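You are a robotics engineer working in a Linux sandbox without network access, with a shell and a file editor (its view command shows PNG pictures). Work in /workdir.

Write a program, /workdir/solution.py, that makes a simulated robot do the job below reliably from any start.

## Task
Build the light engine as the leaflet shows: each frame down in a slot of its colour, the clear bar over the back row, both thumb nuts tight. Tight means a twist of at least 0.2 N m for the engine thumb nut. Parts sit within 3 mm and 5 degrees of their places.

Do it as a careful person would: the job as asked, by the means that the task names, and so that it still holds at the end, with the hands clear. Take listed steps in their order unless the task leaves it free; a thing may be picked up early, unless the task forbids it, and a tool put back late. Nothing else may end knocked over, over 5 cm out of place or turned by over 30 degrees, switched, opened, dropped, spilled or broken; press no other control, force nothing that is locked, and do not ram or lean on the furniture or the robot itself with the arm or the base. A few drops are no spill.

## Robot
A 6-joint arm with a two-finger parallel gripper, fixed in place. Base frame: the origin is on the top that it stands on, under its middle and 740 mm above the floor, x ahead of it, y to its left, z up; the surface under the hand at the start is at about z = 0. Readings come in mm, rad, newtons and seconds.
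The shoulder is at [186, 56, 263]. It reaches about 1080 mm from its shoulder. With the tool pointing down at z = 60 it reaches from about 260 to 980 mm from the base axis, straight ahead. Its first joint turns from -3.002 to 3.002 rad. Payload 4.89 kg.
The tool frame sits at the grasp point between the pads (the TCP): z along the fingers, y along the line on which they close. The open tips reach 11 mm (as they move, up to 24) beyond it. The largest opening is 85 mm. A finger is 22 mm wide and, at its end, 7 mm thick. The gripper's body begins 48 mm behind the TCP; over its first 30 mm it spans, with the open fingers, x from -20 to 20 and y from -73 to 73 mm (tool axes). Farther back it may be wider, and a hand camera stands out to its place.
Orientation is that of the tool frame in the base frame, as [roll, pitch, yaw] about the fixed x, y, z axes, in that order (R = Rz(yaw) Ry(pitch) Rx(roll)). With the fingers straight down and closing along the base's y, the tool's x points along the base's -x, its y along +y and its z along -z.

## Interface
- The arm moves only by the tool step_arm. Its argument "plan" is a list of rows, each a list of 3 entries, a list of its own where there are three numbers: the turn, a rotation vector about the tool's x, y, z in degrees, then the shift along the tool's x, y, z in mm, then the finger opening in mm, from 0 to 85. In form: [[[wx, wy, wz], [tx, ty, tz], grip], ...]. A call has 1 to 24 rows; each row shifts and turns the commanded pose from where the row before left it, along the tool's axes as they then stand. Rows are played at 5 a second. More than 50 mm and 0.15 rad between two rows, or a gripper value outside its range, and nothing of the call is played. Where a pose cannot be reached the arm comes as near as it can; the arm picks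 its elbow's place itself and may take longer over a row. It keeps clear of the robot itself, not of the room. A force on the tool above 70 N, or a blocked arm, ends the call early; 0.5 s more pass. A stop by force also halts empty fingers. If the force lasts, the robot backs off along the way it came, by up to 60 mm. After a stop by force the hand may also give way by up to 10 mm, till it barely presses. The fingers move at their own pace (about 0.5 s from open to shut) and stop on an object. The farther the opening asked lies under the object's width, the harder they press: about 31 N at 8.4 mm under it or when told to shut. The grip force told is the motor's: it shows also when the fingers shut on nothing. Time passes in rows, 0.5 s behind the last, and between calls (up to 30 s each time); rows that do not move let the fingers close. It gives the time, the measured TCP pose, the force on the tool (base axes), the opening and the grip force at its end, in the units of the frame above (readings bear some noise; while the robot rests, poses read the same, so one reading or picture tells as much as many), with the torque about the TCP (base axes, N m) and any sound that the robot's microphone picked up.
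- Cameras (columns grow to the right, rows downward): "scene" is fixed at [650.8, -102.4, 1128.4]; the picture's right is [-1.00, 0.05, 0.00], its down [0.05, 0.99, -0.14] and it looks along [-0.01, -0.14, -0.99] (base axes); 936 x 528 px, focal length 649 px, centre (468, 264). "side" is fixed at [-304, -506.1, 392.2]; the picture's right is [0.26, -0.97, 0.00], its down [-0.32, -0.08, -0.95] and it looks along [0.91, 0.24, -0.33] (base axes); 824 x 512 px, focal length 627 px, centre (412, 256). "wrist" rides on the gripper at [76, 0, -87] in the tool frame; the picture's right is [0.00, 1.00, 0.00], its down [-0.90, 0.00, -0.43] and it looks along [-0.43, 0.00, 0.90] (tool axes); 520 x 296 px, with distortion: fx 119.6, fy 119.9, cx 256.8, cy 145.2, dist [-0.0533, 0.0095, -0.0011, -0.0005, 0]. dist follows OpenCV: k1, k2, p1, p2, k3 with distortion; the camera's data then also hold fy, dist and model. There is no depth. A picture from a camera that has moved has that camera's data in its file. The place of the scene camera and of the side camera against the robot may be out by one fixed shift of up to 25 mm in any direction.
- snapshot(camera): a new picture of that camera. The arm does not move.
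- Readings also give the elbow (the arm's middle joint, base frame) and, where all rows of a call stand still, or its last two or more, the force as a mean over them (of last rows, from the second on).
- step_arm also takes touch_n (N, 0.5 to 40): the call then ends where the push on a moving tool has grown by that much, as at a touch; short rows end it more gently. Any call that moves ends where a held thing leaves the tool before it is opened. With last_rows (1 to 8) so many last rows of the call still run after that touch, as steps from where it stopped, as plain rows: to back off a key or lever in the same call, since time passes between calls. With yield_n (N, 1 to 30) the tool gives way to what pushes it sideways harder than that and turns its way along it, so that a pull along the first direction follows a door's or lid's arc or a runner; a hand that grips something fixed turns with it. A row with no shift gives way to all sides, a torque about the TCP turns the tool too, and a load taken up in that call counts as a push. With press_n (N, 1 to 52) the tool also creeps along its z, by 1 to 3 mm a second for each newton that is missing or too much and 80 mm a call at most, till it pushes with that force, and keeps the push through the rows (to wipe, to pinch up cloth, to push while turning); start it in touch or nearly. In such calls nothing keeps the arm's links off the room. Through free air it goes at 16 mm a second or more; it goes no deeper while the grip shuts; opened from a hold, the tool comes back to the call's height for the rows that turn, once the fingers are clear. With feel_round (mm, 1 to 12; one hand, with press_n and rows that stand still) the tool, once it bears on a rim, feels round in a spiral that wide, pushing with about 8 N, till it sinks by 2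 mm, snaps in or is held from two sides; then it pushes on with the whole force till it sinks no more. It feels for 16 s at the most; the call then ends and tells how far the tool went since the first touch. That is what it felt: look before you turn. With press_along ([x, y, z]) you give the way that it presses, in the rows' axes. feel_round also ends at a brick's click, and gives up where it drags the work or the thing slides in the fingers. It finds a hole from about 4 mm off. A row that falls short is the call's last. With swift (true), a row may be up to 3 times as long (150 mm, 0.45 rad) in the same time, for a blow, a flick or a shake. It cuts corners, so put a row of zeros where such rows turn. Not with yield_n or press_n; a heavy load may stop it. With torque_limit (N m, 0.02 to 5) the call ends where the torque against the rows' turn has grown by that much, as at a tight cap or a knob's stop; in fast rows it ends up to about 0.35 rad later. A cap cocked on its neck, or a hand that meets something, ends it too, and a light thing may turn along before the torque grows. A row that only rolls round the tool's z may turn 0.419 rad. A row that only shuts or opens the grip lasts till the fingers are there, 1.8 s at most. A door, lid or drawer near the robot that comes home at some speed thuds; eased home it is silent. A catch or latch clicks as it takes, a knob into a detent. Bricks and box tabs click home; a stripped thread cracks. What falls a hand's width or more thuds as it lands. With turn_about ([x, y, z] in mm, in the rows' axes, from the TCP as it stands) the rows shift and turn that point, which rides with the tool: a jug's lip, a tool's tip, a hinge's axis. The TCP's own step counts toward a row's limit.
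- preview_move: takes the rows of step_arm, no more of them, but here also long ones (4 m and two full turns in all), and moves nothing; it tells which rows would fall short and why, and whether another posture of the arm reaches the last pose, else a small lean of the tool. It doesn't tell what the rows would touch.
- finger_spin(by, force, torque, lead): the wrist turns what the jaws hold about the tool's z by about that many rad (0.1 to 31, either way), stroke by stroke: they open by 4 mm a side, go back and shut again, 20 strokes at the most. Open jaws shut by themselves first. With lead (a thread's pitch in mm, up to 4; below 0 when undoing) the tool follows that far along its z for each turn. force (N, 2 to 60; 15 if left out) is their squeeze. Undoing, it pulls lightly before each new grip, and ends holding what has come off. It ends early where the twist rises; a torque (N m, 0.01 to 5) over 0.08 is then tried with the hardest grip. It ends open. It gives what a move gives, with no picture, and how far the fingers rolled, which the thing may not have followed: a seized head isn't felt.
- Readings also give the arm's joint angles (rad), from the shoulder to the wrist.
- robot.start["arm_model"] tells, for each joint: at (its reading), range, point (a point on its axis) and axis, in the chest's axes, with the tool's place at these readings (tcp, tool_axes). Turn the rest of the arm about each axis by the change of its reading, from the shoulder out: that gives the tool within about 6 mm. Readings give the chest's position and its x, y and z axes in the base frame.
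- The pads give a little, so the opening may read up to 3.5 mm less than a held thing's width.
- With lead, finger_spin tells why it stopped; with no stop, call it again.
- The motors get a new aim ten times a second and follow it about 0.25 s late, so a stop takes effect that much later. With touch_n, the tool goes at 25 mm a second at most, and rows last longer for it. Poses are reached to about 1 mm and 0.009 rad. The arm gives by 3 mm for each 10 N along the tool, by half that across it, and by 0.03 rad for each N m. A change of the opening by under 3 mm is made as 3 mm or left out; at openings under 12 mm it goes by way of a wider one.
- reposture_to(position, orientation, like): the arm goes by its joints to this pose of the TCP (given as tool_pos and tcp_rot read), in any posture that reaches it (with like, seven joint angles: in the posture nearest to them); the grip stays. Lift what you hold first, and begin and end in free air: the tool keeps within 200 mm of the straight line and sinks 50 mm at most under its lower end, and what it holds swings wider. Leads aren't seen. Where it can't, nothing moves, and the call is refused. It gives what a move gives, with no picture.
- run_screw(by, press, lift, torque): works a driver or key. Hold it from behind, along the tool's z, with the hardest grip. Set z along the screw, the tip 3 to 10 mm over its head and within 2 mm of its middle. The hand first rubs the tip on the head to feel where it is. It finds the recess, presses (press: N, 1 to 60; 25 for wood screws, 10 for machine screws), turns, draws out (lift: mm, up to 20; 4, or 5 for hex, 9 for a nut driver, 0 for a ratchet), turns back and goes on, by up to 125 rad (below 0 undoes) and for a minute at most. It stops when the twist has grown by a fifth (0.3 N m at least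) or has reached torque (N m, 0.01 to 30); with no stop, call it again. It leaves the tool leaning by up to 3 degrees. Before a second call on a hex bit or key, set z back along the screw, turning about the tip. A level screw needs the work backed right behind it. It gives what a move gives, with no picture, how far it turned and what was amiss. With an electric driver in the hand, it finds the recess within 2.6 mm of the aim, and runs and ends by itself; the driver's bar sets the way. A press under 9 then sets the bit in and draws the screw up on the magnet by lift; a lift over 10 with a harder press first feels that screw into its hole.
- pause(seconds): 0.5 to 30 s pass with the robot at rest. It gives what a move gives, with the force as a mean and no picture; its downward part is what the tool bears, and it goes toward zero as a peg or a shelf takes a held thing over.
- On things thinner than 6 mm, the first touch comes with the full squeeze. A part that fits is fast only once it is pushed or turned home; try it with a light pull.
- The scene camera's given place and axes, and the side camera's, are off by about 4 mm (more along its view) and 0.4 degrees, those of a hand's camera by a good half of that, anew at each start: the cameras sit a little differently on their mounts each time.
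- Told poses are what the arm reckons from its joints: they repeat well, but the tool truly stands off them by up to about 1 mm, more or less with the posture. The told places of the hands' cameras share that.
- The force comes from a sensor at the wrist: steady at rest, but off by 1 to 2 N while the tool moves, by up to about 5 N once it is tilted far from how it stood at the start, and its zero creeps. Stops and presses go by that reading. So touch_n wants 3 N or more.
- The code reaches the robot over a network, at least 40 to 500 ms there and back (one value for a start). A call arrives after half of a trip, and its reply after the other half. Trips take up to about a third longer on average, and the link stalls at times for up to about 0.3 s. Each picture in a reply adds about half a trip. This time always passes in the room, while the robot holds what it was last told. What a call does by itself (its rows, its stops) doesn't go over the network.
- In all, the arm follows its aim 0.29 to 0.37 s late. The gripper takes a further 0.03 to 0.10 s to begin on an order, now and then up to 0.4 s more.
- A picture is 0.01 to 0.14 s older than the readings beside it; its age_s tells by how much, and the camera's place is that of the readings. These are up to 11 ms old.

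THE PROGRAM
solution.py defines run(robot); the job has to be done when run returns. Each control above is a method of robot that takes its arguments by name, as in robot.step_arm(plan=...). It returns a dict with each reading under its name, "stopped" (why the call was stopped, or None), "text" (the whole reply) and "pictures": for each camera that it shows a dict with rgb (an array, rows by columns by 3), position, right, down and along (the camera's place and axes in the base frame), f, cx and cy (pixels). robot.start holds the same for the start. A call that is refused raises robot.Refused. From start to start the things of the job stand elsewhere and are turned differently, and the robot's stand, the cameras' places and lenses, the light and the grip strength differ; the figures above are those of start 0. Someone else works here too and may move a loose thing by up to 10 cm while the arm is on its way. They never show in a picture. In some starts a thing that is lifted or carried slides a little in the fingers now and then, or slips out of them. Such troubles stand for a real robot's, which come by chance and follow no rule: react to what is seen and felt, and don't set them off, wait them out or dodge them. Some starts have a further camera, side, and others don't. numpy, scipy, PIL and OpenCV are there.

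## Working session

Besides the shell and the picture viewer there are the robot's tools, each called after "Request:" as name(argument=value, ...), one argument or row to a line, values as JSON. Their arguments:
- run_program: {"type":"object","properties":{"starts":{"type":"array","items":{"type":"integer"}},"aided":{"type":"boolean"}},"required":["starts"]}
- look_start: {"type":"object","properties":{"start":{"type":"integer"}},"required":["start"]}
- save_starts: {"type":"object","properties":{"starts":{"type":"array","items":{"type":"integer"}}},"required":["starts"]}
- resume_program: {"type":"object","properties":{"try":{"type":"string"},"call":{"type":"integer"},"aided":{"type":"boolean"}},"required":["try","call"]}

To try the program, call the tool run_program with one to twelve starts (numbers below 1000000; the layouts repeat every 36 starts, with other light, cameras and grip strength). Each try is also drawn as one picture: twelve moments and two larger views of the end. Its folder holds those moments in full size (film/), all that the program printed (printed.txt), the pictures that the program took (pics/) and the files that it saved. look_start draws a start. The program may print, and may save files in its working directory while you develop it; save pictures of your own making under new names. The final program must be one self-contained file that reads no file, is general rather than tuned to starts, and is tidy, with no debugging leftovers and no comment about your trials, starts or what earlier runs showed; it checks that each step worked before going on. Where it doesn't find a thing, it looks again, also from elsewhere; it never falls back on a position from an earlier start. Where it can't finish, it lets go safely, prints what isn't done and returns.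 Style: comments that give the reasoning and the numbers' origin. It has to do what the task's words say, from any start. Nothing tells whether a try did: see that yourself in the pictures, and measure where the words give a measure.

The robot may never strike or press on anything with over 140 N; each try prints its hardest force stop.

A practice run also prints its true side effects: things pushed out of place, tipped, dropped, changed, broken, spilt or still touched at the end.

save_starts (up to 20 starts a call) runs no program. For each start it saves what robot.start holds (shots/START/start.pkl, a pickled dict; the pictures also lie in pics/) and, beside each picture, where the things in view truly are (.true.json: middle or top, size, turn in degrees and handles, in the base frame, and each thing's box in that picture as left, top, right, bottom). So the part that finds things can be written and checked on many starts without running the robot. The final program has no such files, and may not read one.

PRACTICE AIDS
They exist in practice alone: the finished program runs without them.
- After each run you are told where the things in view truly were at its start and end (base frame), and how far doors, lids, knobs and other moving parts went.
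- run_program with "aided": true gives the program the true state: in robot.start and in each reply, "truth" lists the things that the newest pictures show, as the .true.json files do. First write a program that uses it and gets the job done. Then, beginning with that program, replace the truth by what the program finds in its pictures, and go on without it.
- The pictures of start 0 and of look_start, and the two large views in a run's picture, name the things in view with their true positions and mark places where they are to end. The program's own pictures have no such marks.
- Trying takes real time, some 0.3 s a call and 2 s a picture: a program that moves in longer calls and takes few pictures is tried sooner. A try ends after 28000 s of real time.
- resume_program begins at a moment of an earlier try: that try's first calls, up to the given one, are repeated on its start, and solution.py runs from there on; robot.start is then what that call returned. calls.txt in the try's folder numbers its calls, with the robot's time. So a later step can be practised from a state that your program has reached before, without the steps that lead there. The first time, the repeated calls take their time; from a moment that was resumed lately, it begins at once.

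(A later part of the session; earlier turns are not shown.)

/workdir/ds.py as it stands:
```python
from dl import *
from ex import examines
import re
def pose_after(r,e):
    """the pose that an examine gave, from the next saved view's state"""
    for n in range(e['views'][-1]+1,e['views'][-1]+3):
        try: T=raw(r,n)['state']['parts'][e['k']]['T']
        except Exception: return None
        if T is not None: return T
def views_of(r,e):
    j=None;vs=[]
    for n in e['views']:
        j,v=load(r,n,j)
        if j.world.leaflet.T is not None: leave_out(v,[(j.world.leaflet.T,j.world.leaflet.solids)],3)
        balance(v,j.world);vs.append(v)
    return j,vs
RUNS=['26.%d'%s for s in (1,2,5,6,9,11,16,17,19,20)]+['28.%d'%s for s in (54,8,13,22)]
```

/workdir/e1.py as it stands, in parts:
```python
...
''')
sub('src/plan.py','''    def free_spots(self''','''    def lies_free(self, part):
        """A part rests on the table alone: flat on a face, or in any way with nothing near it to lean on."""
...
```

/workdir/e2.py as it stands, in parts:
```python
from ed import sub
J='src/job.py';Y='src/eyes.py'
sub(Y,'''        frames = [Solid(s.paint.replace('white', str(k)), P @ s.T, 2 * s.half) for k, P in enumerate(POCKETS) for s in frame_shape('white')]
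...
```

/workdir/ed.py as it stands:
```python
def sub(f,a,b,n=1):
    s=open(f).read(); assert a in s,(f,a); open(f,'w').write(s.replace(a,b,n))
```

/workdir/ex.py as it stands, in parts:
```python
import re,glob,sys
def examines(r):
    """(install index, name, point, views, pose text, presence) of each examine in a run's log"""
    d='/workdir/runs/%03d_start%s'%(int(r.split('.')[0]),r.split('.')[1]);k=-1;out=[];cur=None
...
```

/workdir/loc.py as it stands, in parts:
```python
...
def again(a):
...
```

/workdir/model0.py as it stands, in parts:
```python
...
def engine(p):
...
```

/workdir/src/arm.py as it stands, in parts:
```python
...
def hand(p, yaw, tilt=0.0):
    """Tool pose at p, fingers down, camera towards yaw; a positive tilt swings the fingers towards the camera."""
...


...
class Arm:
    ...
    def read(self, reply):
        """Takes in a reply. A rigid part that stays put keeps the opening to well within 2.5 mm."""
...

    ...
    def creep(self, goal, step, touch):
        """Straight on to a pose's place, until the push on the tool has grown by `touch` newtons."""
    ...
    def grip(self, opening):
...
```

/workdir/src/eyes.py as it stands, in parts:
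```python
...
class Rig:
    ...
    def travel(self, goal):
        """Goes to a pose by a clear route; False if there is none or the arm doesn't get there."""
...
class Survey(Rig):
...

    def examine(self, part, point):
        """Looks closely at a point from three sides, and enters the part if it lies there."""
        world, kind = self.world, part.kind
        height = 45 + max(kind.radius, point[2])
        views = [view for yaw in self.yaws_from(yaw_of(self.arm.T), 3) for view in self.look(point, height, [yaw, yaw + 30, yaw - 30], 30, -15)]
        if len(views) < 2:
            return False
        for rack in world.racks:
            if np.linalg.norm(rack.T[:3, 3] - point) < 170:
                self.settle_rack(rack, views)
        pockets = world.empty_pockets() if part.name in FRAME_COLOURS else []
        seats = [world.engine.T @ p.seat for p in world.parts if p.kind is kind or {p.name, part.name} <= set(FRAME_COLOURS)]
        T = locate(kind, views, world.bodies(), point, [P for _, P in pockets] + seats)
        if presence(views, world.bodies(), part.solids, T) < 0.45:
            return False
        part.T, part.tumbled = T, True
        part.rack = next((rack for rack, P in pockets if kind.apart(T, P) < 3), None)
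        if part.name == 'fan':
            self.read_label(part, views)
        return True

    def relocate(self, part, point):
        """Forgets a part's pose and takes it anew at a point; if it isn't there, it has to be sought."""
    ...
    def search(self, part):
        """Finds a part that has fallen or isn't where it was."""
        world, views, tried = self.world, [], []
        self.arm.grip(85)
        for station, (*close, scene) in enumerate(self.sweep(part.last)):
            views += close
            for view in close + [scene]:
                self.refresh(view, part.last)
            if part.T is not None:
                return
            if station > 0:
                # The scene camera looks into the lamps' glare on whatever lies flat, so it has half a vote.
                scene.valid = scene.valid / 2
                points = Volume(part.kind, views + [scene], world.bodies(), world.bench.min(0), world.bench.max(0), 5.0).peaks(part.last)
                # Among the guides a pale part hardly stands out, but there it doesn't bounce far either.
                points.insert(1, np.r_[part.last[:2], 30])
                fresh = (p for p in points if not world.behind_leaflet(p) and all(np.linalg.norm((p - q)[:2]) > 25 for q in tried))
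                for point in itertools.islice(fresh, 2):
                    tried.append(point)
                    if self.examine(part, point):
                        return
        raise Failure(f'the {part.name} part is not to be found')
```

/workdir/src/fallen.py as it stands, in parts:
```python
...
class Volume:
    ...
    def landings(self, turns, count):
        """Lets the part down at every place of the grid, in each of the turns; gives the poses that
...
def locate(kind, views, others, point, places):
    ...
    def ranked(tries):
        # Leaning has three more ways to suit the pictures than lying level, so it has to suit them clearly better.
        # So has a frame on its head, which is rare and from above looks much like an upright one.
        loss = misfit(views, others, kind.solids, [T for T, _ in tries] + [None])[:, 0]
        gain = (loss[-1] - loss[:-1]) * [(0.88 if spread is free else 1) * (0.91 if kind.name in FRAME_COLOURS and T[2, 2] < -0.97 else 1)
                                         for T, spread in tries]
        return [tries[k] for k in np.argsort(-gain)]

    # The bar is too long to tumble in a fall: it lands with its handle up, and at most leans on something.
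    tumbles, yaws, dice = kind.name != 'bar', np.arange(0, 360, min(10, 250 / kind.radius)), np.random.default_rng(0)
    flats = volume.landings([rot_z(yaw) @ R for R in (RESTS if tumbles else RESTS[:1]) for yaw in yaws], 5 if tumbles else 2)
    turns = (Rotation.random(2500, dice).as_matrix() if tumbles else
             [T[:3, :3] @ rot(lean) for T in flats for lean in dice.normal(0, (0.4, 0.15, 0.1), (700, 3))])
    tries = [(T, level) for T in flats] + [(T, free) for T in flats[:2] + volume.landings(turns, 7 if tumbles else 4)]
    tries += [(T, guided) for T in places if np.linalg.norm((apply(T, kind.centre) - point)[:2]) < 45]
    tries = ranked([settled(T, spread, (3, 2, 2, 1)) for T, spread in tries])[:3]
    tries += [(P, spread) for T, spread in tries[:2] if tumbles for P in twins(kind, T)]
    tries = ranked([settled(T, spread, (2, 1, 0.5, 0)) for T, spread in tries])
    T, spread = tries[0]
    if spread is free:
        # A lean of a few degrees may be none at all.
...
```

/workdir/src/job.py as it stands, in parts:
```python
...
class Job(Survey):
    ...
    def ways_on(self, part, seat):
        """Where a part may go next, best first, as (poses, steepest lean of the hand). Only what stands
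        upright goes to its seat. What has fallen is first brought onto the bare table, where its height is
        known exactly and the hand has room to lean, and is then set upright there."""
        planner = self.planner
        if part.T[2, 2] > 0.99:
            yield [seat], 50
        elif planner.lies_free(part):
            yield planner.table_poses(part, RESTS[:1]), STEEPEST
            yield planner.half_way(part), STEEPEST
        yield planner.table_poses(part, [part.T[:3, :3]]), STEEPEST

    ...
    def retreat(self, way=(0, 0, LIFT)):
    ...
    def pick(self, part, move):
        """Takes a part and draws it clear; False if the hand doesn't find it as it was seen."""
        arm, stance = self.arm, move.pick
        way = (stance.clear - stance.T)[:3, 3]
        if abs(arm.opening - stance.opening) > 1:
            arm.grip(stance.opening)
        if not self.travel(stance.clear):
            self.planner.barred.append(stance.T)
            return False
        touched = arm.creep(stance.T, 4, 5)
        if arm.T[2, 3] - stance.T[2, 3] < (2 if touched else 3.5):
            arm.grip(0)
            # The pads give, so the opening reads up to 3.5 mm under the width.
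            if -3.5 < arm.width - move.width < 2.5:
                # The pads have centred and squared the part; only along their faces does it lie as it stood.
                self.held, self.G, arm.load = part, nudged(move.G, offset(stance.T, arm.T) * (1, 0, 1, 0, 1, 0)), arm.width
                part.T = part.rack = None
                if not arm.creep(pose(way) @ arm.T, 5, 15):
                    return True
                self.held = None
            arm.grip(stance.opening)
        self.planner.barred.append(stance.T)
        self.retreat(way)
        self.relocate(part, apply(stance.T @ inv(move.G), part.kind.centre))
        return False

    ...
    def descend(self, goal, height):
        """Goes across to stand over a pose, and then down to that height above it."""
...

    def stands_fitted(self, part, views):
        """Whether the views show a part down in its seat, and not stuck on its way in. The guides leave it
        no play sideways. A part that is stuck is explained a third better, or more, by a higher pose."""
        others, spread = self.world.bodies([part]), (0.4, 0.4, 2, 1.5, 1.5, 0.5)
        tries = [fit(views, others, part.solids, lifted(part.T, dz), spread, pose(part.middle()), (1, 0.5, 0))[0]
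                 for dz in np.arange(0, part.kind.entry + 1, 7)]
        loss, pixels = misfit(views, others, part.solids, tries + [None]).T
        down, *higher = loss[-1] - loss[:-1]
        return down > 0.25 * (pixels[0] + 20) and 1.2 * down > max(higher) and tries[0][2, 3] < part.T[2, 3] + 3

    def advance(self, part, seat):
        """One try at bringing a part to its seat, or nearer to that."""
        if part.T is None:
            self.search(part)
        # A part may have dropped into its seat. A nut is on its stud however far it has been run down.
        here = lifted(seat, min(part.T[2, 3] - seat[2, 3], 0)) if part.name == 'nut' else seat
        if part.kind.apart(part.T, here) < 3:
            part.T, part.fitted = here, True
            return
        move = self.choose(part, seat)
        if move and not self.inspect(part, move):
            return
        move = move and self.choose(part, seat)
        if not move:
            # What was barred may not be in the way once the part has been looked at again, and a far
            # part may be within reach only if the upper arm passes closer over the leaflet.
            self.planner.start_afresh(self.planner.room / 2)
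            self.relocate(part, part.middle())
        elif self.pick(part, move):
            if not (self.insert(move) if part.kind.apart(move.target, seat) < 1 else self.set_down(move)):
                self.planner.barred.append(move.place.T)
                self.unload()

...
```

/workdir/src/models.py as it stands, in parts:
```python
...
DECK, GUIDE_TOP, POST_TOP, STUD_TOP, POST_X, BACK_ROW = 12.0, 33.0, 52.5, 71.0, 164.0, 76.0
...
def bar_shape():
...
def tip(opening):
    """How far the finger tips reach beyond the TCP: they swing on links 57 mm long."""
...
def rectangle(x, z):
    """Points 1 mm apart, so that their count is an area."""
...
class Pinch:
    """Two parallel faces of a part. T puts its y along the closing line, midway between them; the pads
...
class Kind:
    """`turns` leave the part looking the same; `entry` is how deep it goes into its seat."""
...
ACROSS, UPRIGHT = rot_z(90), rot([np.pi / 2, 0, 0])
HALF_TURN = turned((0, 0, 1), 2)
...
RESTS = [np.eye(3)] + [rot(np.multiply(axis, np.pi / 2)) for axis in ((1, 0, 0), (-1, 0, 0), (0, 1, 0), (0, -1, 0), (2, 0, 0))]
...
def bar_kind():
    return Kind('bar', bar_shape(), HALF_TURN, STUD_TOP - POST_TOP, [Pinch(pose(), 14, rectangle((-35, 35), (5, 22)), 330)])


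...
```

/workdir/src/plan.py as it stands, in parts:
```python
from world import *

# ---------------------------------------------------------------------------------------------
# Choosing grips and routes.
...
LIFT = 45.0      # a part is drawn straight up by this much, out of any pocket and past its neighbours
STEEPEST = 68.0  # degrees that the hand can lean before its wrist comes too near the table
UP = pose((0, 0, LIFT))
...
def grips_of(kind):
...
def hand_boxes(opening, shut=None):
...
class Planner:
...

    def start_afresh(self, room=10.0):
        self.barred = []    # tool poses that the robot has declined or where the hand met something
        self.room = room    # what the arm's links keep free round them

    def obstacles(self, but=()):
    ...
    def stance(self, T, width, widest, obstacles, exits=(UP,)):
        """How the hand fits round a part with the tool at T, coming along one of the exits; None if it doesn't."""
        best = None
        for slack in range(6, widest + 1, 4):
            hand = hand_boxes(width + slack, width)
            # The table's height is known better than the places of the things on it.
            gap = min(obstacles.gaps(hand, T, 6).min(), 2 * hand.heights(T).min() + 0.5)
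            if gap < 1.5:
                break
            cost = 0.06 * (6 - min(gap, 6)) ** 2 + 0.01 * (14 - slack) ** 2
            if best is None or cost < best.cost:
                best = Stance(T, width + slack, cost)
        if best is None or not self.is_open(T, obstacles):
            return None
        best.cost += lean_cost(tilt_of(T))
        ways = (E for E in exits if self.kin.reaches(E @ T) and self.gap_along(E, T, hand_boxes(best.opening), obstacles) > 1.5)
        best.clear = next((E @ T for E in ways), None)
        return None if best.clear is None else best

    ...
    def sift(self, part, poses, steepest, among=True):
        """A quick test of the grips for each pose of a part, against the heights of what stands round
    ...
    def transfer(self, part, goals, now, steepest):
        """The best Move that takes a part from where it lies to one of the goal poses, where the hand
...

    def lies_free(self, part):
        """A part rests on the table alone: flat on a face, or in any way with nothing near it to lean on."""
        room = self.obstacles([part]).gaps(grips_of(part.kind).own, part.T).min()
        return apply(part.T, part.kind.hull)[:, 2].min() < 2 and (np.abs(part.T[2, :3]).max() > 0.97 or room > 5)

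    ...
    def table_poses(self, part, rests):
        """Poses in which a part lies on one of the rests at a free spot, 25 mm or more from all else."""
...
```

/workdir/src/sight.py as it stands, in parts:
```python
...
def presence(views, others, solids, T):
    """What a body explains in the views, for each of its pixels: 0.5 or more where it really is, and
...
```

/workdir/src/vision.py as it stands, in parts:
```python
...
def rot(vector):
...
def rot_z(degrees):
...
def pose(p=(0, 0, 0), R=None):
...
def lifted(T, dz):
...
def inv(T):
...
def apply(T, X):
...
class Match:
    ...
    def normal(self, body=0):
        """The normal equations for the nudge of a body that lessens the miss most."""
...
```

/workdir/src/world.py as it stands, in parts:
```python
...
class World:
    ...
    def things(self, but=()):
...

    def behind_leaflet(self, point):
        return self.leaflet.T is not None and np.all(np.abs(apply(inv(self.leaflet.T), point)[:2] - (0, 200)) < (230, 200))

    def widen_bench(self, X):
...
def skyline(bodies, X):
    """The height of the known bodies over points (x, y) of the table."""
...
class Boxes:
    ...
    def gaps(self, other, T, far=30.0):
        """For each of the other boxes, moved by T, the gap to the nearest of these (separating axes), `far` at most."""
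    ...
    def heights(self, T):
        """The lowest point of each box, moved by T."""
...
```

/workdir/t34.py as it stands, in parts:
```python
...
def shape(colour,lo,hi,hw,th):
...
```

```bash
cd /workdir && ls runs | tail -32 | tr '\n' ' '; cat > t41.py <<'E'
import re,glob,sys
rows=[]
for d in sorted(glob.glob('runs/02[4-8]_*')):
    try: L=open(d+'/log.txt').read().split('\n')
    except: continue
    cur=None;depth=[];insearch=False
    for l in L:
        s=l.strip()
        if s.startswith('> search'): insearch=True
        if s.startswith('< search'): insearch=False
        if m:=re.match(r'> examine <(\w+)',s): cur=dict(d=d[5:],name=m.group(1),search=insearch,pres=None,pose=None,res=None,inex=True);rows.append(cur)
        if cur and cur['inex'] and (m:=re.match(r'= presence (\(.*\)) (\S+)',s)): cur['pres']=float(m.group(2));cur['pose']=m.group(1)
        if s.startswith('< examine') and cur: cur['inex']=False
        if cur and cur['res'] is None and (m:=re.match(r'< pick (\w+)',s)): cur['res']=m.group(1)
for r in sorted([r for r in rows if r['pres'] is not None and 0.3<r['pres']<0.95],key=lambda r:r['pres']): print(r['d'],r['name'],'S' if r['search'] else 'R',r['pres'],r['pose'],r['res'])
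print(len(rows),sum(r['pres'] is not None and r['pres']>=0.95 for r in rows))
E
python3 t41.py
```

```text
021_start25 021_start3 021_start9 022_start14 023_start3 024_start0 024_start10 024_start12 024_start14 024_start16 024_start21 024_start25 024_start9 025_start16 026_start1 026_start11 026_start16 026_start17 026_start19 026_start2 026_start20 026_start5 026_start6 026_start9 027_start18 027_start32 027_start33 027_start37 028_start13 028_start22 028_start54 028_start8 026_start2 white S 0.31 (126.9 -177.6 137.6 y9.1 u126.6) None
026_start5 bar R 0.31 (596.5 -211.6 31.4 y175.4 u90.0) None
024_start12 bar S 0.32 (481.3 -121.7 212.9 y-165.2 u90.0) None
026_start9 white S 0.32 (897.0 -133.7 4.0 y-53.7 u25.2) None
028_start13 white S 0.32 (143.2 -26.2 120.6 y28.6 u101.7) None
024_start25 brown S 0.33 (630.6 -392.0 17.3 y-166.7 u79.1) None
024_start12 bar S 0.34 (589.9 -92.2 115.1 y-178.0 u90.0) None
024_start10 brown S 0.35 (656.3 -80.5 65.3 y-90.2 u91.8) None
024_start12 bar S 0.35 (790.9 18.7 182.7 y-132.9 u90.0) None
024_start25 brown S 0.35 (468.0 -578.7 60.4 y-63.7 u102.5) None
026_start9 white R 0.35 (874.6 -115.9 16.8 y-168.6 u83.0) False
024_start12 bar S 0.36 (538.5 -233.2 30.5 y-179.4 u148.7) None
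028_start13 white R 0.36 (210.3 -92.3 42.8 y-39.9 u138.2) False
026_start19 brown S 0.37 (531.7 -269.2 51.7 y91.1 u180.0) None
026_start20 white S 0.37 (168.5 -85.4 43.8 y-98.3 u150.6) None
024_start10 brown S 0.38 (692.9 -78.6 60.3 y-95.8 u85.2) None
026_start5 bar S 0.38 (644.4 -220.3 56.3 y168.1 u145.1) None
028_start13 white S 0.38 (176.9 -91.4 47.3 y87.7 u140.1) None
028_start22 brown S 0.38 (513.1 -169.8 51.6 y89.9 u180.0) None
024_start0 bar S 0.39 (628.3 -597.2 74.8 y176.4 u90.0) None
024_start25 brown S 0.4 (484.9 -564.4 41.0 y-174.3 u34.0) None
028_start54 brown S 0.4 (604.3 -128.2 3.2 y-174.5 u31.1) None
024_start12 bar S 0.41 (581.9 -127.5 48.6 y-179.9 u104.7) None
026_start19 brown S 0.41 (464.9 -269.5 52.1 y90.2 u180.0) None
026_start9 white S 0.41 (584.4 -498.4 6.0 y66.2 u90.0) None
026_start9 white S 0.42 (580.3 -496.3 6.0 y66.1 u90.0) None
028_start54 white S 0.42 (559.3 -193.9 51.7 y90.0 u180.0) None
028_start54 white S 0.42 (537.3 -179.9 31.3 y-44.0 u90.0) None
028_start8 brown S 0.42 (738.5 230.6 32.3 y89.9 u90.0) None
024_start9 brown S 0.44 (710.4 -68.0 64.7 y88.1 u90.9) None
024_start9 white S 0.44 (713.0 -63.1 62.4 y81.9 u95.4) None
026_start2 white S 0.44 (301.2 -218.9 40.0 y-105.1 u180.0) None
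028_start54 brown R 0.44 (608.7 -103.9 34.2 y7.1 u144.0) False
028_start54 white R 0.44 (522.7 -193.9 52.1 y45.6 u180.0) None
024_start10 brown S 0.45 (657.8 -82.6 70.9 y-87.5 u90.0) None
024_start14 white S 0.45 (643.4 -10.6 65.1 y79.4 u90.0) None
026_start5 bar S 0.45 (621.0 -209.6 31.5 y-12.1 u90.0) None
026_start5 bar S 0.46 (628.5 -216.8 33.0 y-7.3 u0.0) None
028_start13 white R 0.46 (184.8 -85.8 43.4 y-87.5 u7.1) False
026_start20 lens R 0.49 (679.2 -313.1 36.5 y42.4 u90.0) None
024_start10 brown S 0.5 (640.8 -83.0 71.5 y-97.2 u90.0) None
024_start14 white S 0.5 (608.7 -10.0 61.4 y-110.6 u90.0) None
026_start19 brown S 0.5 (293.1 -306.0 27.6 y-0.9 u123.3) None
026_start9 white S 0.5 (898.3 -133.2 0.8 y-49.5 u20.3) None
026_start9 white S 0.5 (902.2 -146.8 20.4 y-160.9 u96.5) None
028_start13 white S 0.5 (227.9 -116.8 42.2 y-41.6 u153.5) None
024_start10 brown S 0.51 (640.9 -82.9 71.7 y-97.1 u90.0) None
024_start10 brown S 0.51 (641.3 -83.3 71.9 y-92.9 u90.0) None
026_start5 bar S 0.51 (620.6 -210.0 31.5 y-11.4 u90.0) None
026_start5 bar R 0.51 (622.1 -205.0 31.5 y165.1 u90.0) None
026_start9 white R 0.51 (901.2 -147.6 21.1 y-160.9 u98.1) None
024_start0 brown S 0.52 (514.8 -573.0 64.5 y-93.1 u88.9) False
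024_start10 brown S 0.52 (640.9 -82.8 71.3 y-98.1 u90.0) None
024_start25 brown S 0.52 (486.9 -576.9 71.3 y-132.4 u90.0) False
026_start19 brown S 0.52 (286.1 -245.7 18.9 y78.5 u92.5) None
026_start5 bar R 0.52 (621.2 -208.0 31.5 y-12.6 u90.0) None
026_start5 bar S 0.52 (622.0 -209.9 31.5 y-11.7 u90.0) None
026_start19 brown S 0.53 (464.7 -269.5 51.9 y90.4 u180.0) None
026_start5 bar R 0.53 (621.8 -206.7 31.5 y-12.9 u90.0) None
026_start5 bar R 0.53 (621.0 -207.9 31.5 y-12.5 u90.0) None
028_start54 white S 0.54 (584.7 -215.9 31.7 y137.2 u90.0) None
024_start14 white S 0.55 (604.6 -11.3 66.8 y77.0 u90.0) None
024_start25 brown S 0.55 (653.3 -428.4 16.5 y172.2 u89.8) None
024_start25 white S 0.55 (463.1 -579.1 62.5 y-79.7 u93.2) False
026_start5 bar S 0.55 (618.1 -210.5 31.4 y-11.4 u90.0) None
024_start14 brown S 0.56 (602.8 -22.5 46.6 y176.4 u21.5) None
024_start25 brown S 0.56 (465.2 -576.7 61.5 y-84.7 u90.6) False
026_start5 bar S 0.56 (618.8 -206.4 31.5 y166.8 u90.0) None
024_start14 brown S 0.57 (586.7 -12.5 55.3 y26.8 u90.0) None
024_start9 brown S 0.57 (697.7 -62.8 59.7 y80.5 u95.2) None
024_start14 white S 0.58 (590.0 -12.4 54.4 y85.3 u90.0) None
024_start14 white S 0.58 (596.9 -11.9 72.8 y18.1 u128.9) None
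028_start13 white R 0.58 (109.0 125.0 43.8 y-175.5 u163.9) None
028_start54 bar R 0.58 (505.3 -225.6 49.3 y-1.5 u46.9) None
024_start25 brown S 0.59 (505.9 -574.0 61.4 y95.9 u89.0) None
024_start9 white S 0.59 (308.6 9.0 40.4 y-167.2 u116.3) None
028_start54 bar S 0.59 (519.2 -239.6 19.2 y-4.0 u18.3) None
024_start12 bar S 0.6 (578.0 -102.5 107.2 y-2.2 u90.0) None
024_start25 brown S 0.6 (491.0 -576.8 60.5 y-83.3 u91.3) False
028_start13 white S 0.6 (143.1 -83.9 123.1 y21.8 u97.8) None
028_start13 white R 0.6 (107.6 125.9 43.7 y-176.5 u160.7) None
028_start13 white R 0.61 (108.0 125.4 43.4 y-175.1 u161.7) None
028_start54 white S 0.61 (523.1 -193.2 52.1 y45.5 u180.0) None
026_start5 bar R 0.62 (620.3 -208.3 31.5 y-12.1 u90.0) None
028_start13 white R 0.63 (107.8 125.9 43.6 y-175.1 u162.7) None
024_start10 white S 0.64 (634.3 -79.9 60.7 y95.1 u85.8) True
024_start12 white S 0.64 (710.8 -118.4 85.8 y-179.8 u180.0) None
024_start12 bar S 0.64 (564.2 -126.5 49.3 y1.2 u42.6) False
024_start14 brown S 0.64 (616.6 -8.7 70.3 y90.2 u90.0) False
024_start25 brown S 0.64 (532.0 -571.8 60.1 y-85.6 u90.0) False
026_start9 white R 0.64 (894.7 -123.8 5.7 y-53.0 u33.8) False
028_start13 white R 0.65 (107.5 125.8 43.5 y-175.1 u161.8) None
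026_start5 bar R 0.66 (620.2 -208.7 31.5 y-11.9 u90.0) None
028_start13 white R 0.66 (107.6 125.1 43.3 y-174.8 u159.7) None
024_start12 brown S 0.67 (660.2 -116.7 70.3 y-83.1 u90.0) False
024_start25 white S 0.67 (436.3 -581.5 66.3 y-81.4 u93.4) None
028_start13 white R 0.67 (107.4 125.4 43.4 y-177.2 u160.3) None
028_start13 white R 0.67 (108.0 125.7 43.2 y-175.2 u162.0) None
028_start13 white R 0.67 (108.4 125.6 43.2 y-174.2 u160.5) True
024_start12 brown S 0.68 (659.7 -116.6 70.2 y-90.4 u90.0) False
024_start25 white S 0.68 (476.7 -579.0 63.1 y-82.1 u87.4) False
024_start10 brown S 0.69 (637.8 -89.3 37.8 y-87.5 u88.1) True
024_start12 brown S 0.69 (647.1 -119.0 60.0 y90.2 u89.0) None
026_start9 white R 0.69 (894.9 -121.4 4.3 y129.9 u32.8) False
024_start10 brown S 0.7 (678.9 -82.1 63.7 y-85.8 u88.2) False
024_start25 brown S 0.7 (530.1 -573.7 58.6 y-83.6 u88.5) None
026_start9 white S 0.7 (816.6 -362.9 6.6 y-175.2 u0.0) True
024_start10 brown S 0.72 (633.1 -85.6 59.8 y93.5 u88.7) None
024_start25 white S 0.72 (447.9 -583.2 70.2 y102.6 u90.0) None
026_start9 green R 0.73 (483.9 -234.5 26.3 y-3.8 u48.7) True
024_start9 brown S 0.74 (688.6 -66.3 59.6 y-89.8 u88.9) False
027_start33 bar R 0.74 (548.3 -194.5 62.0 y0.2 u0.0) None
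028_start54 bar R 0.74 (503.2 -226.2 34.0 y175.6 u103.9) True
024_start10 brown S 0.75 (468.2 -70.6 110.8 y-95.6 u90.0) False
024_start10 bar S 0.76 (548.2 -194.8 54.2 y0.0 u0.0) True
024_start0 brown S 0.77 (466.5 -569.3 61.3 y-92.4 u91.5) False
024_start10 brown S 0.77 (679.9 -78.7 61.1 y-90.0 u91.3) None
024_start25 brown S 0.78 (531.8 -571.8 59.6 y-85.5 u89.8) False
024_start14 brown S 0.79 (583.0 -6.9 71.7 y175.2 u119.5) None
024_start14 white S 0.79 (636.2 11.5 87.0 y-14.5 u17.6) False
024_start14 brown S 0.8 (602.8 -21.8 28.2 y99.8 u85.0) None
026_start5 bar S 0.8 (636.2 -218.9 53.7 y-7.5 u120.1) None
026_start5 bar S 0.81 (739.3 -185.0 37.4 y-177.7 u90.0) None
028_start54 teal S 0.81 (614.3 -148.4 12.0 y-86.6 u89.7) None
024_start10 brown S 0.82 (632.6 -79.7 60.0 y95.5 u86.8) None
028_start8 white S 0.82 (557.7 -41.3 6.2 y47.1 u0.0) True
024_start10 white S 0.83 (635.6 -78.7 59.3 y96.6 u86.7) None
024_start12 bar S 0.83 (593.0 -104.9 72.4 y-7.0 u53.2) False
027_start33 bar R 0.83 (549.6 -193.9 52.9 y-0.1 u0.0) False
024_start9 brown S 0.84 (731.5 -65.7 64.1 y92.4 u93.6) None
024_start9 white S 0.85 (689.9 -63.4 57.1 y95.2 u85.4) None
028_start13 white S 0.85 (161.1 4.7 95.1 y-49.2 u35.9) None
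028_start54 bar R 0.86 (507.1 -231.0 37.9 y-4.2 u75.9) None
024_start25 white S 0.88 (453.0 -570.5 40.1 y4.0 u27.8) False
026_start9 white S 0.88 (766.1 -89.7 18.0 y85.2 u90.0) None
024_start14 white S 0.89 (622.7 14.0 96.4 y-124.4 u100.3) False
024_start10 brown S 0.9 (495.9 -90.4 50.0 y112.7 u81.4) False
024_start12 bar S 0.9 (334.3 -667.4 108.7 y-144.0 u65.7) None
024_start25 white S 0.91 (446.6 -581.8 61.4 y97.5 u91.4) False
024_start9 brown S 0.91 (731.9 -66.0 63.5 y87.4 u90.8) None
024_start9 teal S 0.91 (587.9 -196.7 24.7 y1.2 u89.7) False
026_start2 brown R 0.91 (728.1 -379.3 52.1 y135.7 u180.0) True
026_start2 white S 0.91 (366.5 -429.7 6.1 y-177.2 u0.0) True
024_start10 brown S 0.92 (696.2 -75.6 60.1 y93.8 u90.5) True
024_start9 brown S 0.92 (690.0 -62.8 59.3 y-88.1 u87.4) True
026_start11 prism R 0.94 (650.8 -379.2 11.9 y179.8 u0.0) True
919 682
```

```bash
cd /workdir && cat t35.py; python3 ex.py 28.54 1 | head -8;  python3 ex.py 28.54 13 | head -12; python3 ex.py 28.54 17 | head; cat sz.py
```

```text
from loc import *
import collections
for a in sys.argv[1:]:
    j,vs,part=again(a);pl=j.planner
    C=collections.Counter();st0=Planner.stances
    def st(self,poses,now,width,*how):
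        r=st0(self,poses,now,width,*how);C[('pick' if len(how)>2 else 'place',width,bool(r))]+=1;return r
    Planner.stances=st
    for goals,s in j.ways_on(part,j.world.engine.T@part.seat):
        t=time.time();m=goals and pl.transfer(part,goals,j.arm.T,s);print(len(goals),m and (m.width,P(m.pick.T),P(m.target)),dict(C),'%.0fs'%(time.time()-t));C.clear()
    Planner.stances=st0
1 red [421.6, -400.8, 10.0] [20, 21, 22] (459.1 -414.3 6.0 y-103.7 u90.0) 2.43
1 red [435.0, -408.1, 6.0] [24, 25, 26] (464.0 -397.9 3.7 y-105.0 u89.8) 2.52
1 red [439.8, -391.4, 3.8] [27, 28, 29] (463.8 -397.9 3.9 y-105.1 u89.7) 2.65
1 red [439.6, -391.4, 4.0] [30, 31, 32] (464.0 -398.0 3.9 y74.8 u89.8) 2.63
1 red [439.8, -391.4, 4.0] [33, 34, 35] (463.9 -398.1 3.9 y74.7 u89.7) 2.64
1 red [439.8, -391.5, 4.0] [36, 37, 38] (463.9 -397.9 3.9 y74.8 u89.9) 2.64
1 red [439.8, -391.4, 3.9] [39, 40, 41] (463.9 -397.8 3.8 y74.9 u89.6) 2.65
1 red [439.8, -391.3, 4.0] [42, 43, 44] (464.0 -397.8 3.9 y74.8 u89.8) 2.66
13 white [611.2, -195.1, 30.0] [220, 221, 222] (584.7 -215.9 31.7 y137.2 u90.0) 0.54
13 white [584.7, -195.9, 31.7] [223, 224, 225] (611.1 -248.8 33.2 y83.8 u90.3) 0.3
13 white [584.7, -195.9, 30.0] [230, 231, 232] (559.3 -193.9 51.7 y90.0 u180.0) 0.42
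13 white [524.6, -174.9, 22.0] [233, 234, 235] (523.1 -193.2 52.1 y45.5 u180.0) 0.61
13 white [523.1, -193.2, 32.1] [236, 237, 238] (522.7 -193.9 52.1 y45.6 u180.0) 0.44
13 white [523.1, -193.2, 30.0] [243, 244, 245] (537.3 -179.9 31.3 y-44.0 u90.0) 0.42
13 white [609.6, -249.9, 22.0] [246, 247, 248] (631.2 -228.3 15.0 y-42.2 u90.0) 2.39
13 white [617.6, -243.4, 15.0] [250, 251, 252] (634.7 -225.3 15.0 y-41.6 u90.0) 2.72
13 white [621.4, -240.2, 15.0] [253, 254, 255] (635.0 -225.3 15.0 y-42.1 u90.0) 2.8
13 white [621.6, -240.1, 15.0] [256, 257, 258] (634.9 -225.3 15.0 y138.2 u90.0) 2.88
13 white [621.6, -240.2, 15.0] [259, 260, 261] (635.0 -225.3 15.0 y-41.8 u90.0) 2.84
13 white [621.7, -240.2, 15.0] [262, 263, 264] (635.0 -225.2 15.0 y-41.9 u90.0) 2.82
17 bar [504.6, -169.9, 14.0] [338, 339, 340] (519.2 -239.6 19.2 y-4.0 u18.3) 0.59
17 bar [518.8, -242.9, 29.2] [341, 342, 343] (517.3 -232.6 35.9 y-4.0 u76.0) 1.07
17 bar [518.0, -222.4, 38.5] [344, 345, 346] (517.1 -228.7 37.5 y175.8 u103.5) 0.97
17 bar [516.4, -238.9, 35.0] [347, 348, 349] (520.2 -232.7 35.6 y-4.0 u75.9) 1.06
17 bar [520.9, -222.6, 38.2] [350, 351, 352] (507.1 -231.0 37.9 y-4.2 u75.9) 0.86
17 bar [507.8, -220.8, 40.4] [353, 354, 355] (505.3 -225.6 49.3 y-1.5 u46.9) 0.58
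17 bar [503.8, -232.5, 56.5] [357, 358, 359] (524.5 -231.9 37.5 y176.1 u74.6) 1.0
17 bar [525.2, -221.8, 40.3] [360, 361, 362] (529.9 -232.0 37.6 y176.0 u75.1) 0.99
17 bar [530.6, -221.8, 40.3] [363, 364, 365] (517.2 -228.5 37.0 y176.1 u104.8) 0.95
17 bar [516.5, -238.6, 34.3] [366, 367, 368] (521.3 -232.1 35.4 y176.3 u75.0) 1.06
from dl import *
# sz.py run x y z halfsize views...
r=sys.argv[1];p=np.array(sys.argv[2:5],float);h=float(sys.argv[5]);ims=[]
for n in map(int,sys.argv[6:]):
    j,v=load(r,n);win=v.window(pose(p),[Solid('a',pose(),(2*h,2*h,h))],2)
    s=max(win[2]-win[0],win[3]-win[1]);c=np.array(win).reshape(2,2).mean(0)
    ims.append(cv2.resize(cv2.getRectSubPix(np.clip(v.rgb,0,255),(int(s),int(s)),tuple(c)).astype(np.uint8)[:,:,::-1],(400,400),interpolation=cv2.INTER_CUBIC))
mont(ims,sys.argv[0] and __import__('os').environ.get('OUT','v/a.png'),min(4,len(ims)),1)
```

```bash
cd /workdir && export OMP_NUM_THREADS=1 OPENBLAS_NUM_THREADS=1; python3 sz.py 28.54 440 -391 4 50 20 21 27 28 && OUT=v/b.png python3 sz.py 28.54 621 -240 15 45 250 251 252 && OUT=v/c.png python3 sz.py 28.54 517 -228 30 130 344 345 346 && python3 -c "
import cv2,numpy as np
a=[cv2.imread('v/%s.png'%n) for n in 'abc'];w=max(x.shape[1] for x in a)
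cv2.imwrite('v/a.png',cv2.resize(np.vstack([cv2.copyMakeBorder(x,0,0,0,w-x.shape[1],0) for x in a]),None,fx=.85,fy=.85))"
```

```text
(no output)
```

View /workdir/v/a.png

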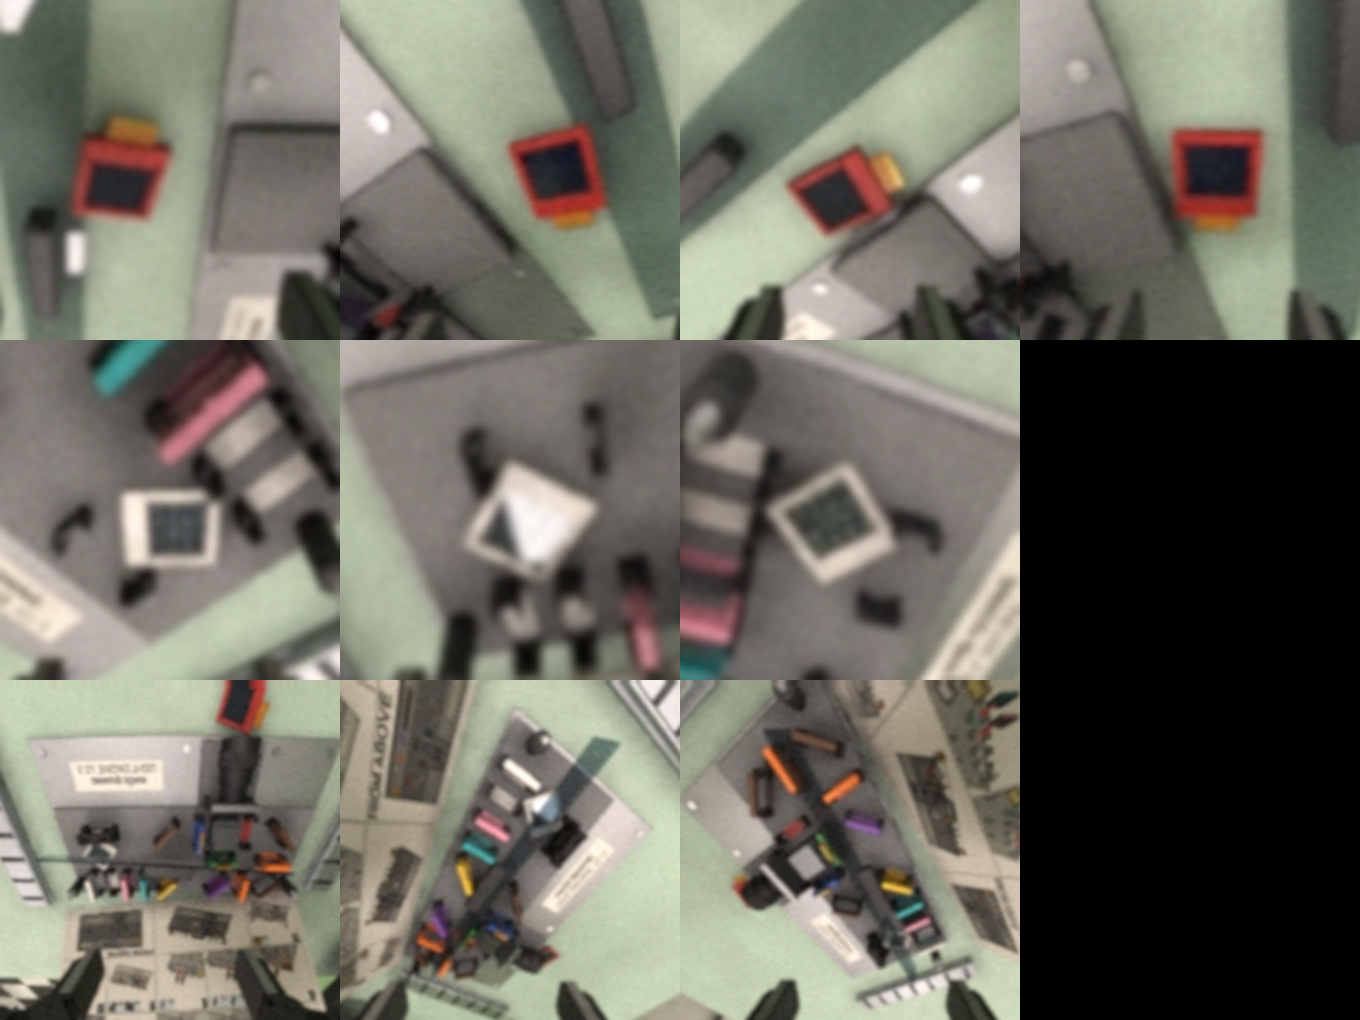

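```bash
cd /workdir && export OMP_NUM_THREADS=1 OPENBLAS_NUM_THREADS=1; cp -r src old/src_028 && python3 - <<'E'
from ed import sub
sub('src/fallen.py','''    # The bar is too long to tumble in a fall: it lands with its handle up, and at most leans on something.
''','''    # The bar is too long to tumble in a fall: it stays about level, but may roll onto its edge.
''')
sub('src/fallen.py','''    flats = volume.landings([rot_z(yaw) @ R for R in (RESTS if tumbles else RESTS[:1]) for yaw in yaws], 5 if tumbles else 2)
''','''    flats = (volume.landings([rot_z(yaw) @ R for R in RESTS for yaw in yaws], 5) if tumbles else
             [T for R in RESTS[:2] for T in volume.landings([rot_z(yaw) @ R for yaw in yaws], 2)])
''')
sub('src/fallen.py','''for T in flats for lean in dice.normal(0, (0.4, 0.15, 0.1), (700, 3))])''','''for T in flats for lean in dice.normal(0, (0.4, 0.15, 0.1), (500, 3))])''')
E
timeout 560 python3 loc.py 28.54:17:1 28.54:17:3 28.54:17:0 26.5:17:3
```

```text
28.54:17:1 bar (517.3 -232.6 35.9 y-4.0 u76.0) 1.07 -> (517.3 -232.6 35.9 y-4.0 u76.0) [ 0.02 -0.97  0.24] 1.07 30s
28.54:17:3 bar (520.2 -232.7 35.6 y-4.0 u75.9) 1.06 -> (516.2 -228.0 36.7 y-4.5 u102.0) [ 0.03  0.98 -0.21] 0.91 26s
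28.54:17:0 bar (519.2 -239.6 19.2 y-4.0 u18.3) 0.59 -> (520.0 -240.2 20.0 y-4.5 u0.0) [-0.  0.  1.] 0.44 25s
26.5:17:3 bar (617.2 -214.4 31.4 y169.0 u90.0) 0.21 -> (622.5 -213.7 41.3 y-11.6 u10.9) [-0.17 -0.07  0.98] 0.85 23s
```

View /workdir/v/a.png

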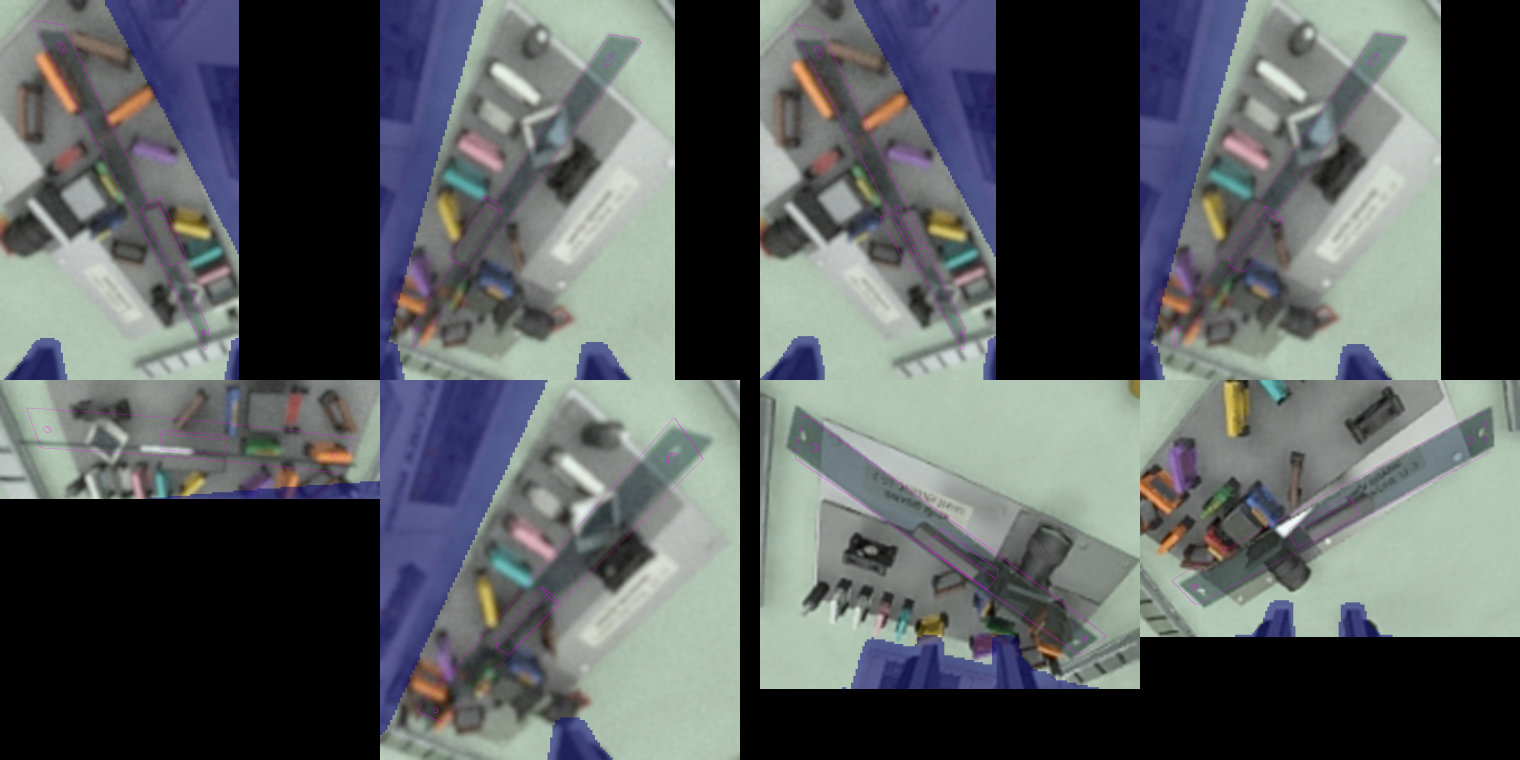

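```bash
cd /workdir && export OMP_NUM_THREADS=1 OPENBLAS_NUM_THREADS=1; python3 - <<'E'
from ed import sub
sub('src/models.py','''    return Kind('bar', bar_shape(), HALF_TURN, STUD_TOP - POST_TOP, [Pinch(pose(), 14, rectangle((-35, 35), (5, 22)), 330)])
''','''    # It is carried by its handle; by the faces of its plate only when it has fallen onto its edge.
    return Kind('bar', bar_shape(), HALF_TURN, STUD_TOP - POST_TOP,
                [Pinch(pose(), 14, rectangle((-35, 35), (5, 22)), 330),
                 Pinch(pose((0, 0, 1.5), UPRIGHT), 3, rectangle((-178, 178), (-19, 19)), 170, 1.0, rectangle((-36, 36), (-9, 9)))])
''')
sub('src/plan.py','from world import *\n','from world import *\nfrom arm import *\n')
sub('src/plan.py','''            hand = hand_boxes(width + slack, width)
            # The table's height is known better than the places of the things on it.
            gap = min(obstacles.gaps(hand, T, 6).min(), 2 * hand.heights(T).min() + 0.5)
''','''            jaws = hand_boxes(width + slack, width)
            # The table's height is known better than the places of the things on it.
            gap = min(obstacles.gaps(jaws, T, 6).min(), 2 * jaws.heights(T).min() + 0.5)
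''')
sub('src/plan.py','''    def lies_free(self, part):
''','''    def drag(self, part):
        """How the shut fingers can press on a part and draw it, by 40 mm at most, to where most grips
        have room: the tool's pose on it and the shift. None if there is no way."""
        obstacles, own, middle = self.obstacles([part]), grips_of(part.kind).own, part.middle()[:2]

        def gap(shift):
            return obstacles.gaps(own, pose(shift) @ lifted(part.T, 2), 1).min()

        def grips_with_room(shift):
            return np.isfinite(self.sift(part, [pose(shift) @ part.T], STEEPEST)[1]).sum()

        rays = ([rot_z(yaw) @ (d, 0, 0) for d in range(4, 41, 4)] for yaw in range(0, 360, 20))
        least = gap((0, 0, 0)) - 1
        shifts = [shift for ray in rays for shift in list(itertools.takewhile(lambda s: gap(s) > least, ray))[1::4]]
        top = skyline([(part.T, part.solids)], middle[None])[0]
        tools = [hand((*middle, top + tip(0)), yaw) for yaw in range(0, 360, 30)]
        ways = itertools.product(sorted(shifts, key=grips_with_room, reverse=True), tools)
        return next(((T, shift) for shift, T in ways if all(self.stance(pose(f * shift) @ T, 0, 6, obstacles) for f in (0, 0.5, 1))), None)

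    def lies_free(self, part):
''')
sub('src/job.py','''        elif planner.lies_free(part):
''','''        elif part.name == 'bar':
            # It falls back onto its plate from any roll under 75 degrees.
            for roll in (0, 0.9):
                yield planner.table_poses(part, [rot((roll, 0, 0))]), STEEPEST
        elif planner.lies_free(part):
''')
sub('src/job.py','''                if not arm.creep(pose(way) @ arm.T, 5, 15):
''','''                # What has fallen may be caught on something, so it is drawn slowly.
                if not arm.creep(pose(way) @ arm.T, 2 if part.tumbled else 5, 15):
''')
sub('src/job.py','''    def stands_fitted(self, part, views):
''','''    def drag(self, part):
        """Draws a part round which the jaws have no room into the open, under a light press of the shut
        fingers. Gives the point where it should lie then."""
        arm, way, point = self.arm, self.planner.drag(part), part.middle()
        if way:
            T, shift = way
            arm.grip(0)
            if self.travel(lifted(T, LIFT)):
                self.descend(T, 6)
                if arm.creep(lifted(T, -6), 0.7, 4):
                    arm.shift(shift, 2, touch_n=12)
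                    point[:2] = arm.T[:2, 3]
                self.retreat()
        return point

    def stands_fitted(self, part, views):
''')
sub('src/job.py','''            # What was barred may not be in the way once the part has been looked at again, and a far
            # part may be within reach only if the upper arm passes closer over the leaflet.
            self.planner.start_afresh(self.planner.room / 2)
            self.relocate(part, part.middle())
''','''            # What was barred may not be in the way once the part has been looked at again, and a far part
            # may be within reach only if the upper arm passes closer over the leaflet. Failing that, it is dragged.
            point = self.drag(part) if self.planner.room < ROOM else part.middle()
            self.planner.start_afresh(self.planner.room / 2)
            self.relocate(part, point)
''')
sub('src/plan.py','''STEEPEST = 68.0 ''','''ROOM = 10.0      # what the arm's links keep free round them, where they can
STEEPEST = 68.0 ''')
sub('src/plan.py','''    def start_afresh(self, room=10.0):
        self.barred = []    # tool poses that the robot has declined or where the hand met something
        self.room = room    # what the arm's links keep free round them
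''','''    def start_afresh(self, room=ROOM):
        self.barred = []    # tool poses that the robot has declined or where the hand met something
        self.room = room
''')
sub('src/eyes.py','''    def examine(self, part, point):
        """Looks closely at a point from three sides, and enters the part if it lies there."""
''','''    def examine(self, part, point, least=0.45):
        """Looks closely at a point from three sides, and enters the part if it lies there with that much presence."""
''')
sub('src/eyes.py','''part.solids, T) < 0.45:''','''part.solids, T) < least:''')
sub('src/eyes.py','''        world, views, tried = self.world, [], []
''','''        world, views, tried, least = self.world, [], [], 0.7
''')
sub('src/eyes.py','''            if station > 0:
''','''            if station == 4:
                # Pieces of the engine can pass for a pale part, so a faint match is taken only for want of a clear one.
                tried, least = [], 0.45
            if station > 0:
''')
sub('src/eyes.py','''if not world.behind_leaflet(p) and all(''','''if not world.out_of_play(p) and all(''')
sub('src/eyes.py','''                    if self.examine(part, point):
''','''                    if self.examine(part, point, least):
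''')
sub('src/world.py','''    def behind_leaflet(self, point):
        return self.leaflet.T is not None and np.all(np.abs(apply(inv(self.leaflet.T), point)[:2] - (0, 200)) < (230, 200))
''','''    def out_of_play(self, point):
        """No part is carried there, and the hand can't work there: by the robot's stand, or behind the leaflet."""
        behind = self.leaflet.T is not None and np.all(np.abs(apply(inv(self.leaflet.T), point)[:2] - (0, 200)) < (230, 200))
        return behind or np.hypot(point[0], point[1]) < 250
''')
E
grep -l behind_leaflet *.py | head; cat > t42.py <<'E'
from loc import *
for a in sys.argv[1:]:
    j,vs,part=again(a);pl=j.planner;t=time.time()
    w=pl.drag(part);print(w and (P(w[0]),w[1]),'%.0fs'%(time.time()-t))
    if w:
        part.T=pose(w[1])@part.T
        for goals,s in j.ways_on(part,j.world.engine.T@part.seat):
            m=goals and pl.transfer(part,goals,j.arm.T,s);print(len(goals),m and (m.width,P(m.pick.T),P(m.target)))
E
timeout 500 python3 t42.py 28.54:1:3 28.54:13:8; timeout 200 python3 t35.py 28.54:17:1
```

```text
e2.py
solution.py
t36.py
28.54:1:3 red (464.0 -398.0 3.9 y74.8 u89.8) 2.63 -> (464.0 -398.0 3.9 y74.8 u89.8) [ 0.02 -1.    0.  ] 2.63 8s
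('(439.8 -391.4 28.9 y0.0 u180.0)', array([-22.55,  -8.21,   0.  ])) 6s
24 None
48 None
24 None
28.54:13:8 white (635.0 -225.3 15.0 y-42.1 u90.0) 2.8 -> (635.0 -225.3 15.0 y-42.1 u90.0) [0. 1. 0.] 2.81 6s
('(621.6 -240.1 40.0 y0.0 u180.0)', array([-6.13, -5.14,  0.  ])) 1s
24 (np.int64(40), '(624.3 -253.3 36.6 y137.9 u180.0)', '(404.6 -558.8 3.0 y-87.1 u90.0)')
28.54:17:1 bar (517.3 -232.6 35.9 y-4.0 u76.0) 1.07 -> (517.3 -232.6 35.9 y-4.0 u76.0) [ 0.02 -0.97  0.24] 1.07 29s
24 None {} 1s
24 (np.int64(3), '(516.2 -239.1 68.4 y176.0 u165.9)', '(378.8 -655.7 15.2 y-45.0 u51.6)') {('pick', np.int64(3), True): 8, ('place', np.int64(3), True): 8} 1s
24 (np.int64(3), '(516.2 -239.1 68.4 y176.0 u165.9)', '(377.0 -656.6 22.5 y-49.0 u76.0)') {('pick', np.int64(3), True): 8, ('place', np.int64(3), True): 8} 1s
```

```bash
cd /workdir && export OMP_NUM_THREADS=1 OPENBLAS_NUM_THREADS=1; sed -i 's/behind_leaflet/out_of_play/' t36.py; cat > t43.py <<'E'
from loc import *
j,vs,part=again(sys.argv[1]);pl=j.planner;T0=part.T
print([ (t.name,P(t.T)) for t in j.world.things() if t.name in('engine','bar')])
ob=pl.obstacles([part]);own=grips_of(part.kind).own
gap=lambda s:ob.gaps(own,pose(s)@lifted(T0,2),1).min()
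print(gap((0,0,0)))
for yaw in range(0,360,20):
    ray=[rot_z(yaw)@(d,0,0) for d in range(4,61,4)]
    ok=list(itertools.takewhile(lambda s:gap(s)>gap((0,0,0))-1,ray))
    out=[]
    for s in ok[1::3]:
        part.T=pose(s)@T0;n=np.isfinite(pl.sift(part,[part.T],STEEPEST)[1]).sum()
        m=n and pl.transfer(part,pl.table_poses(part,[part.T[:3,:3]]),j.arm.T,STEEPEST)
        out.append((int(np.linalg.norm(s)+.5),int(n),bool(m)))
    print(yaw,len(ok),out)
E
timeout 550 python3 t43.py 28.54:1:3
```

```text
28.54:1:3 red (464.0 -398.0 3.9 y74.8 u89.8) 2.63 -> (464.0 -398.0 3.9 y74.8 u89.8) [ 0.02 -1.    0.  ] 2.63 8s
[('engine', '(498.9 -271.1 -0.0 y0.0 u0.0)'), ('bar', '(471.8 -446.9 -0.0 y173.9 u0.0)')]
-0.6908532641537973
0 15 [(8, 0, False), (20, 0, False), (32, 16, False), (44, 24, False), (56, 32, False)]
20 3 [(8, 0, False)]
40 1 []
60 1 []
80 1 []
100 1 []
120 1 []
140 1 []
160 3 [(8, 0, False)]
180 15 [(8, 0, False), (20, 0, False), (32, 0, False), (44, 20, False), (56, 28, False)]
200 15 [(8, 4, False), (20, 16, False), (32, 28, False), (44, 28, False), (56, 28, False)]
220 15 [(8, 8, False), (20, 20, False), (32, 24, False), (44, 28, False), (56, 28, False)]
240 6 [(8, 16, False), (20, 16, False)]
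260 6 [(8, 24, False), (20, 12, False)]
280 6 [(8, 24, False), (20, 4, False)]
300 7 [(8, 16, False), (20, 0, False)]
320 10 [(8, 8, False), (20, 24, False), (32, 0, False)]
340 15 [(8, 4, False), (20, 16, False), (32, 28, False), (44, 24, False), (56, 12, False)]
```

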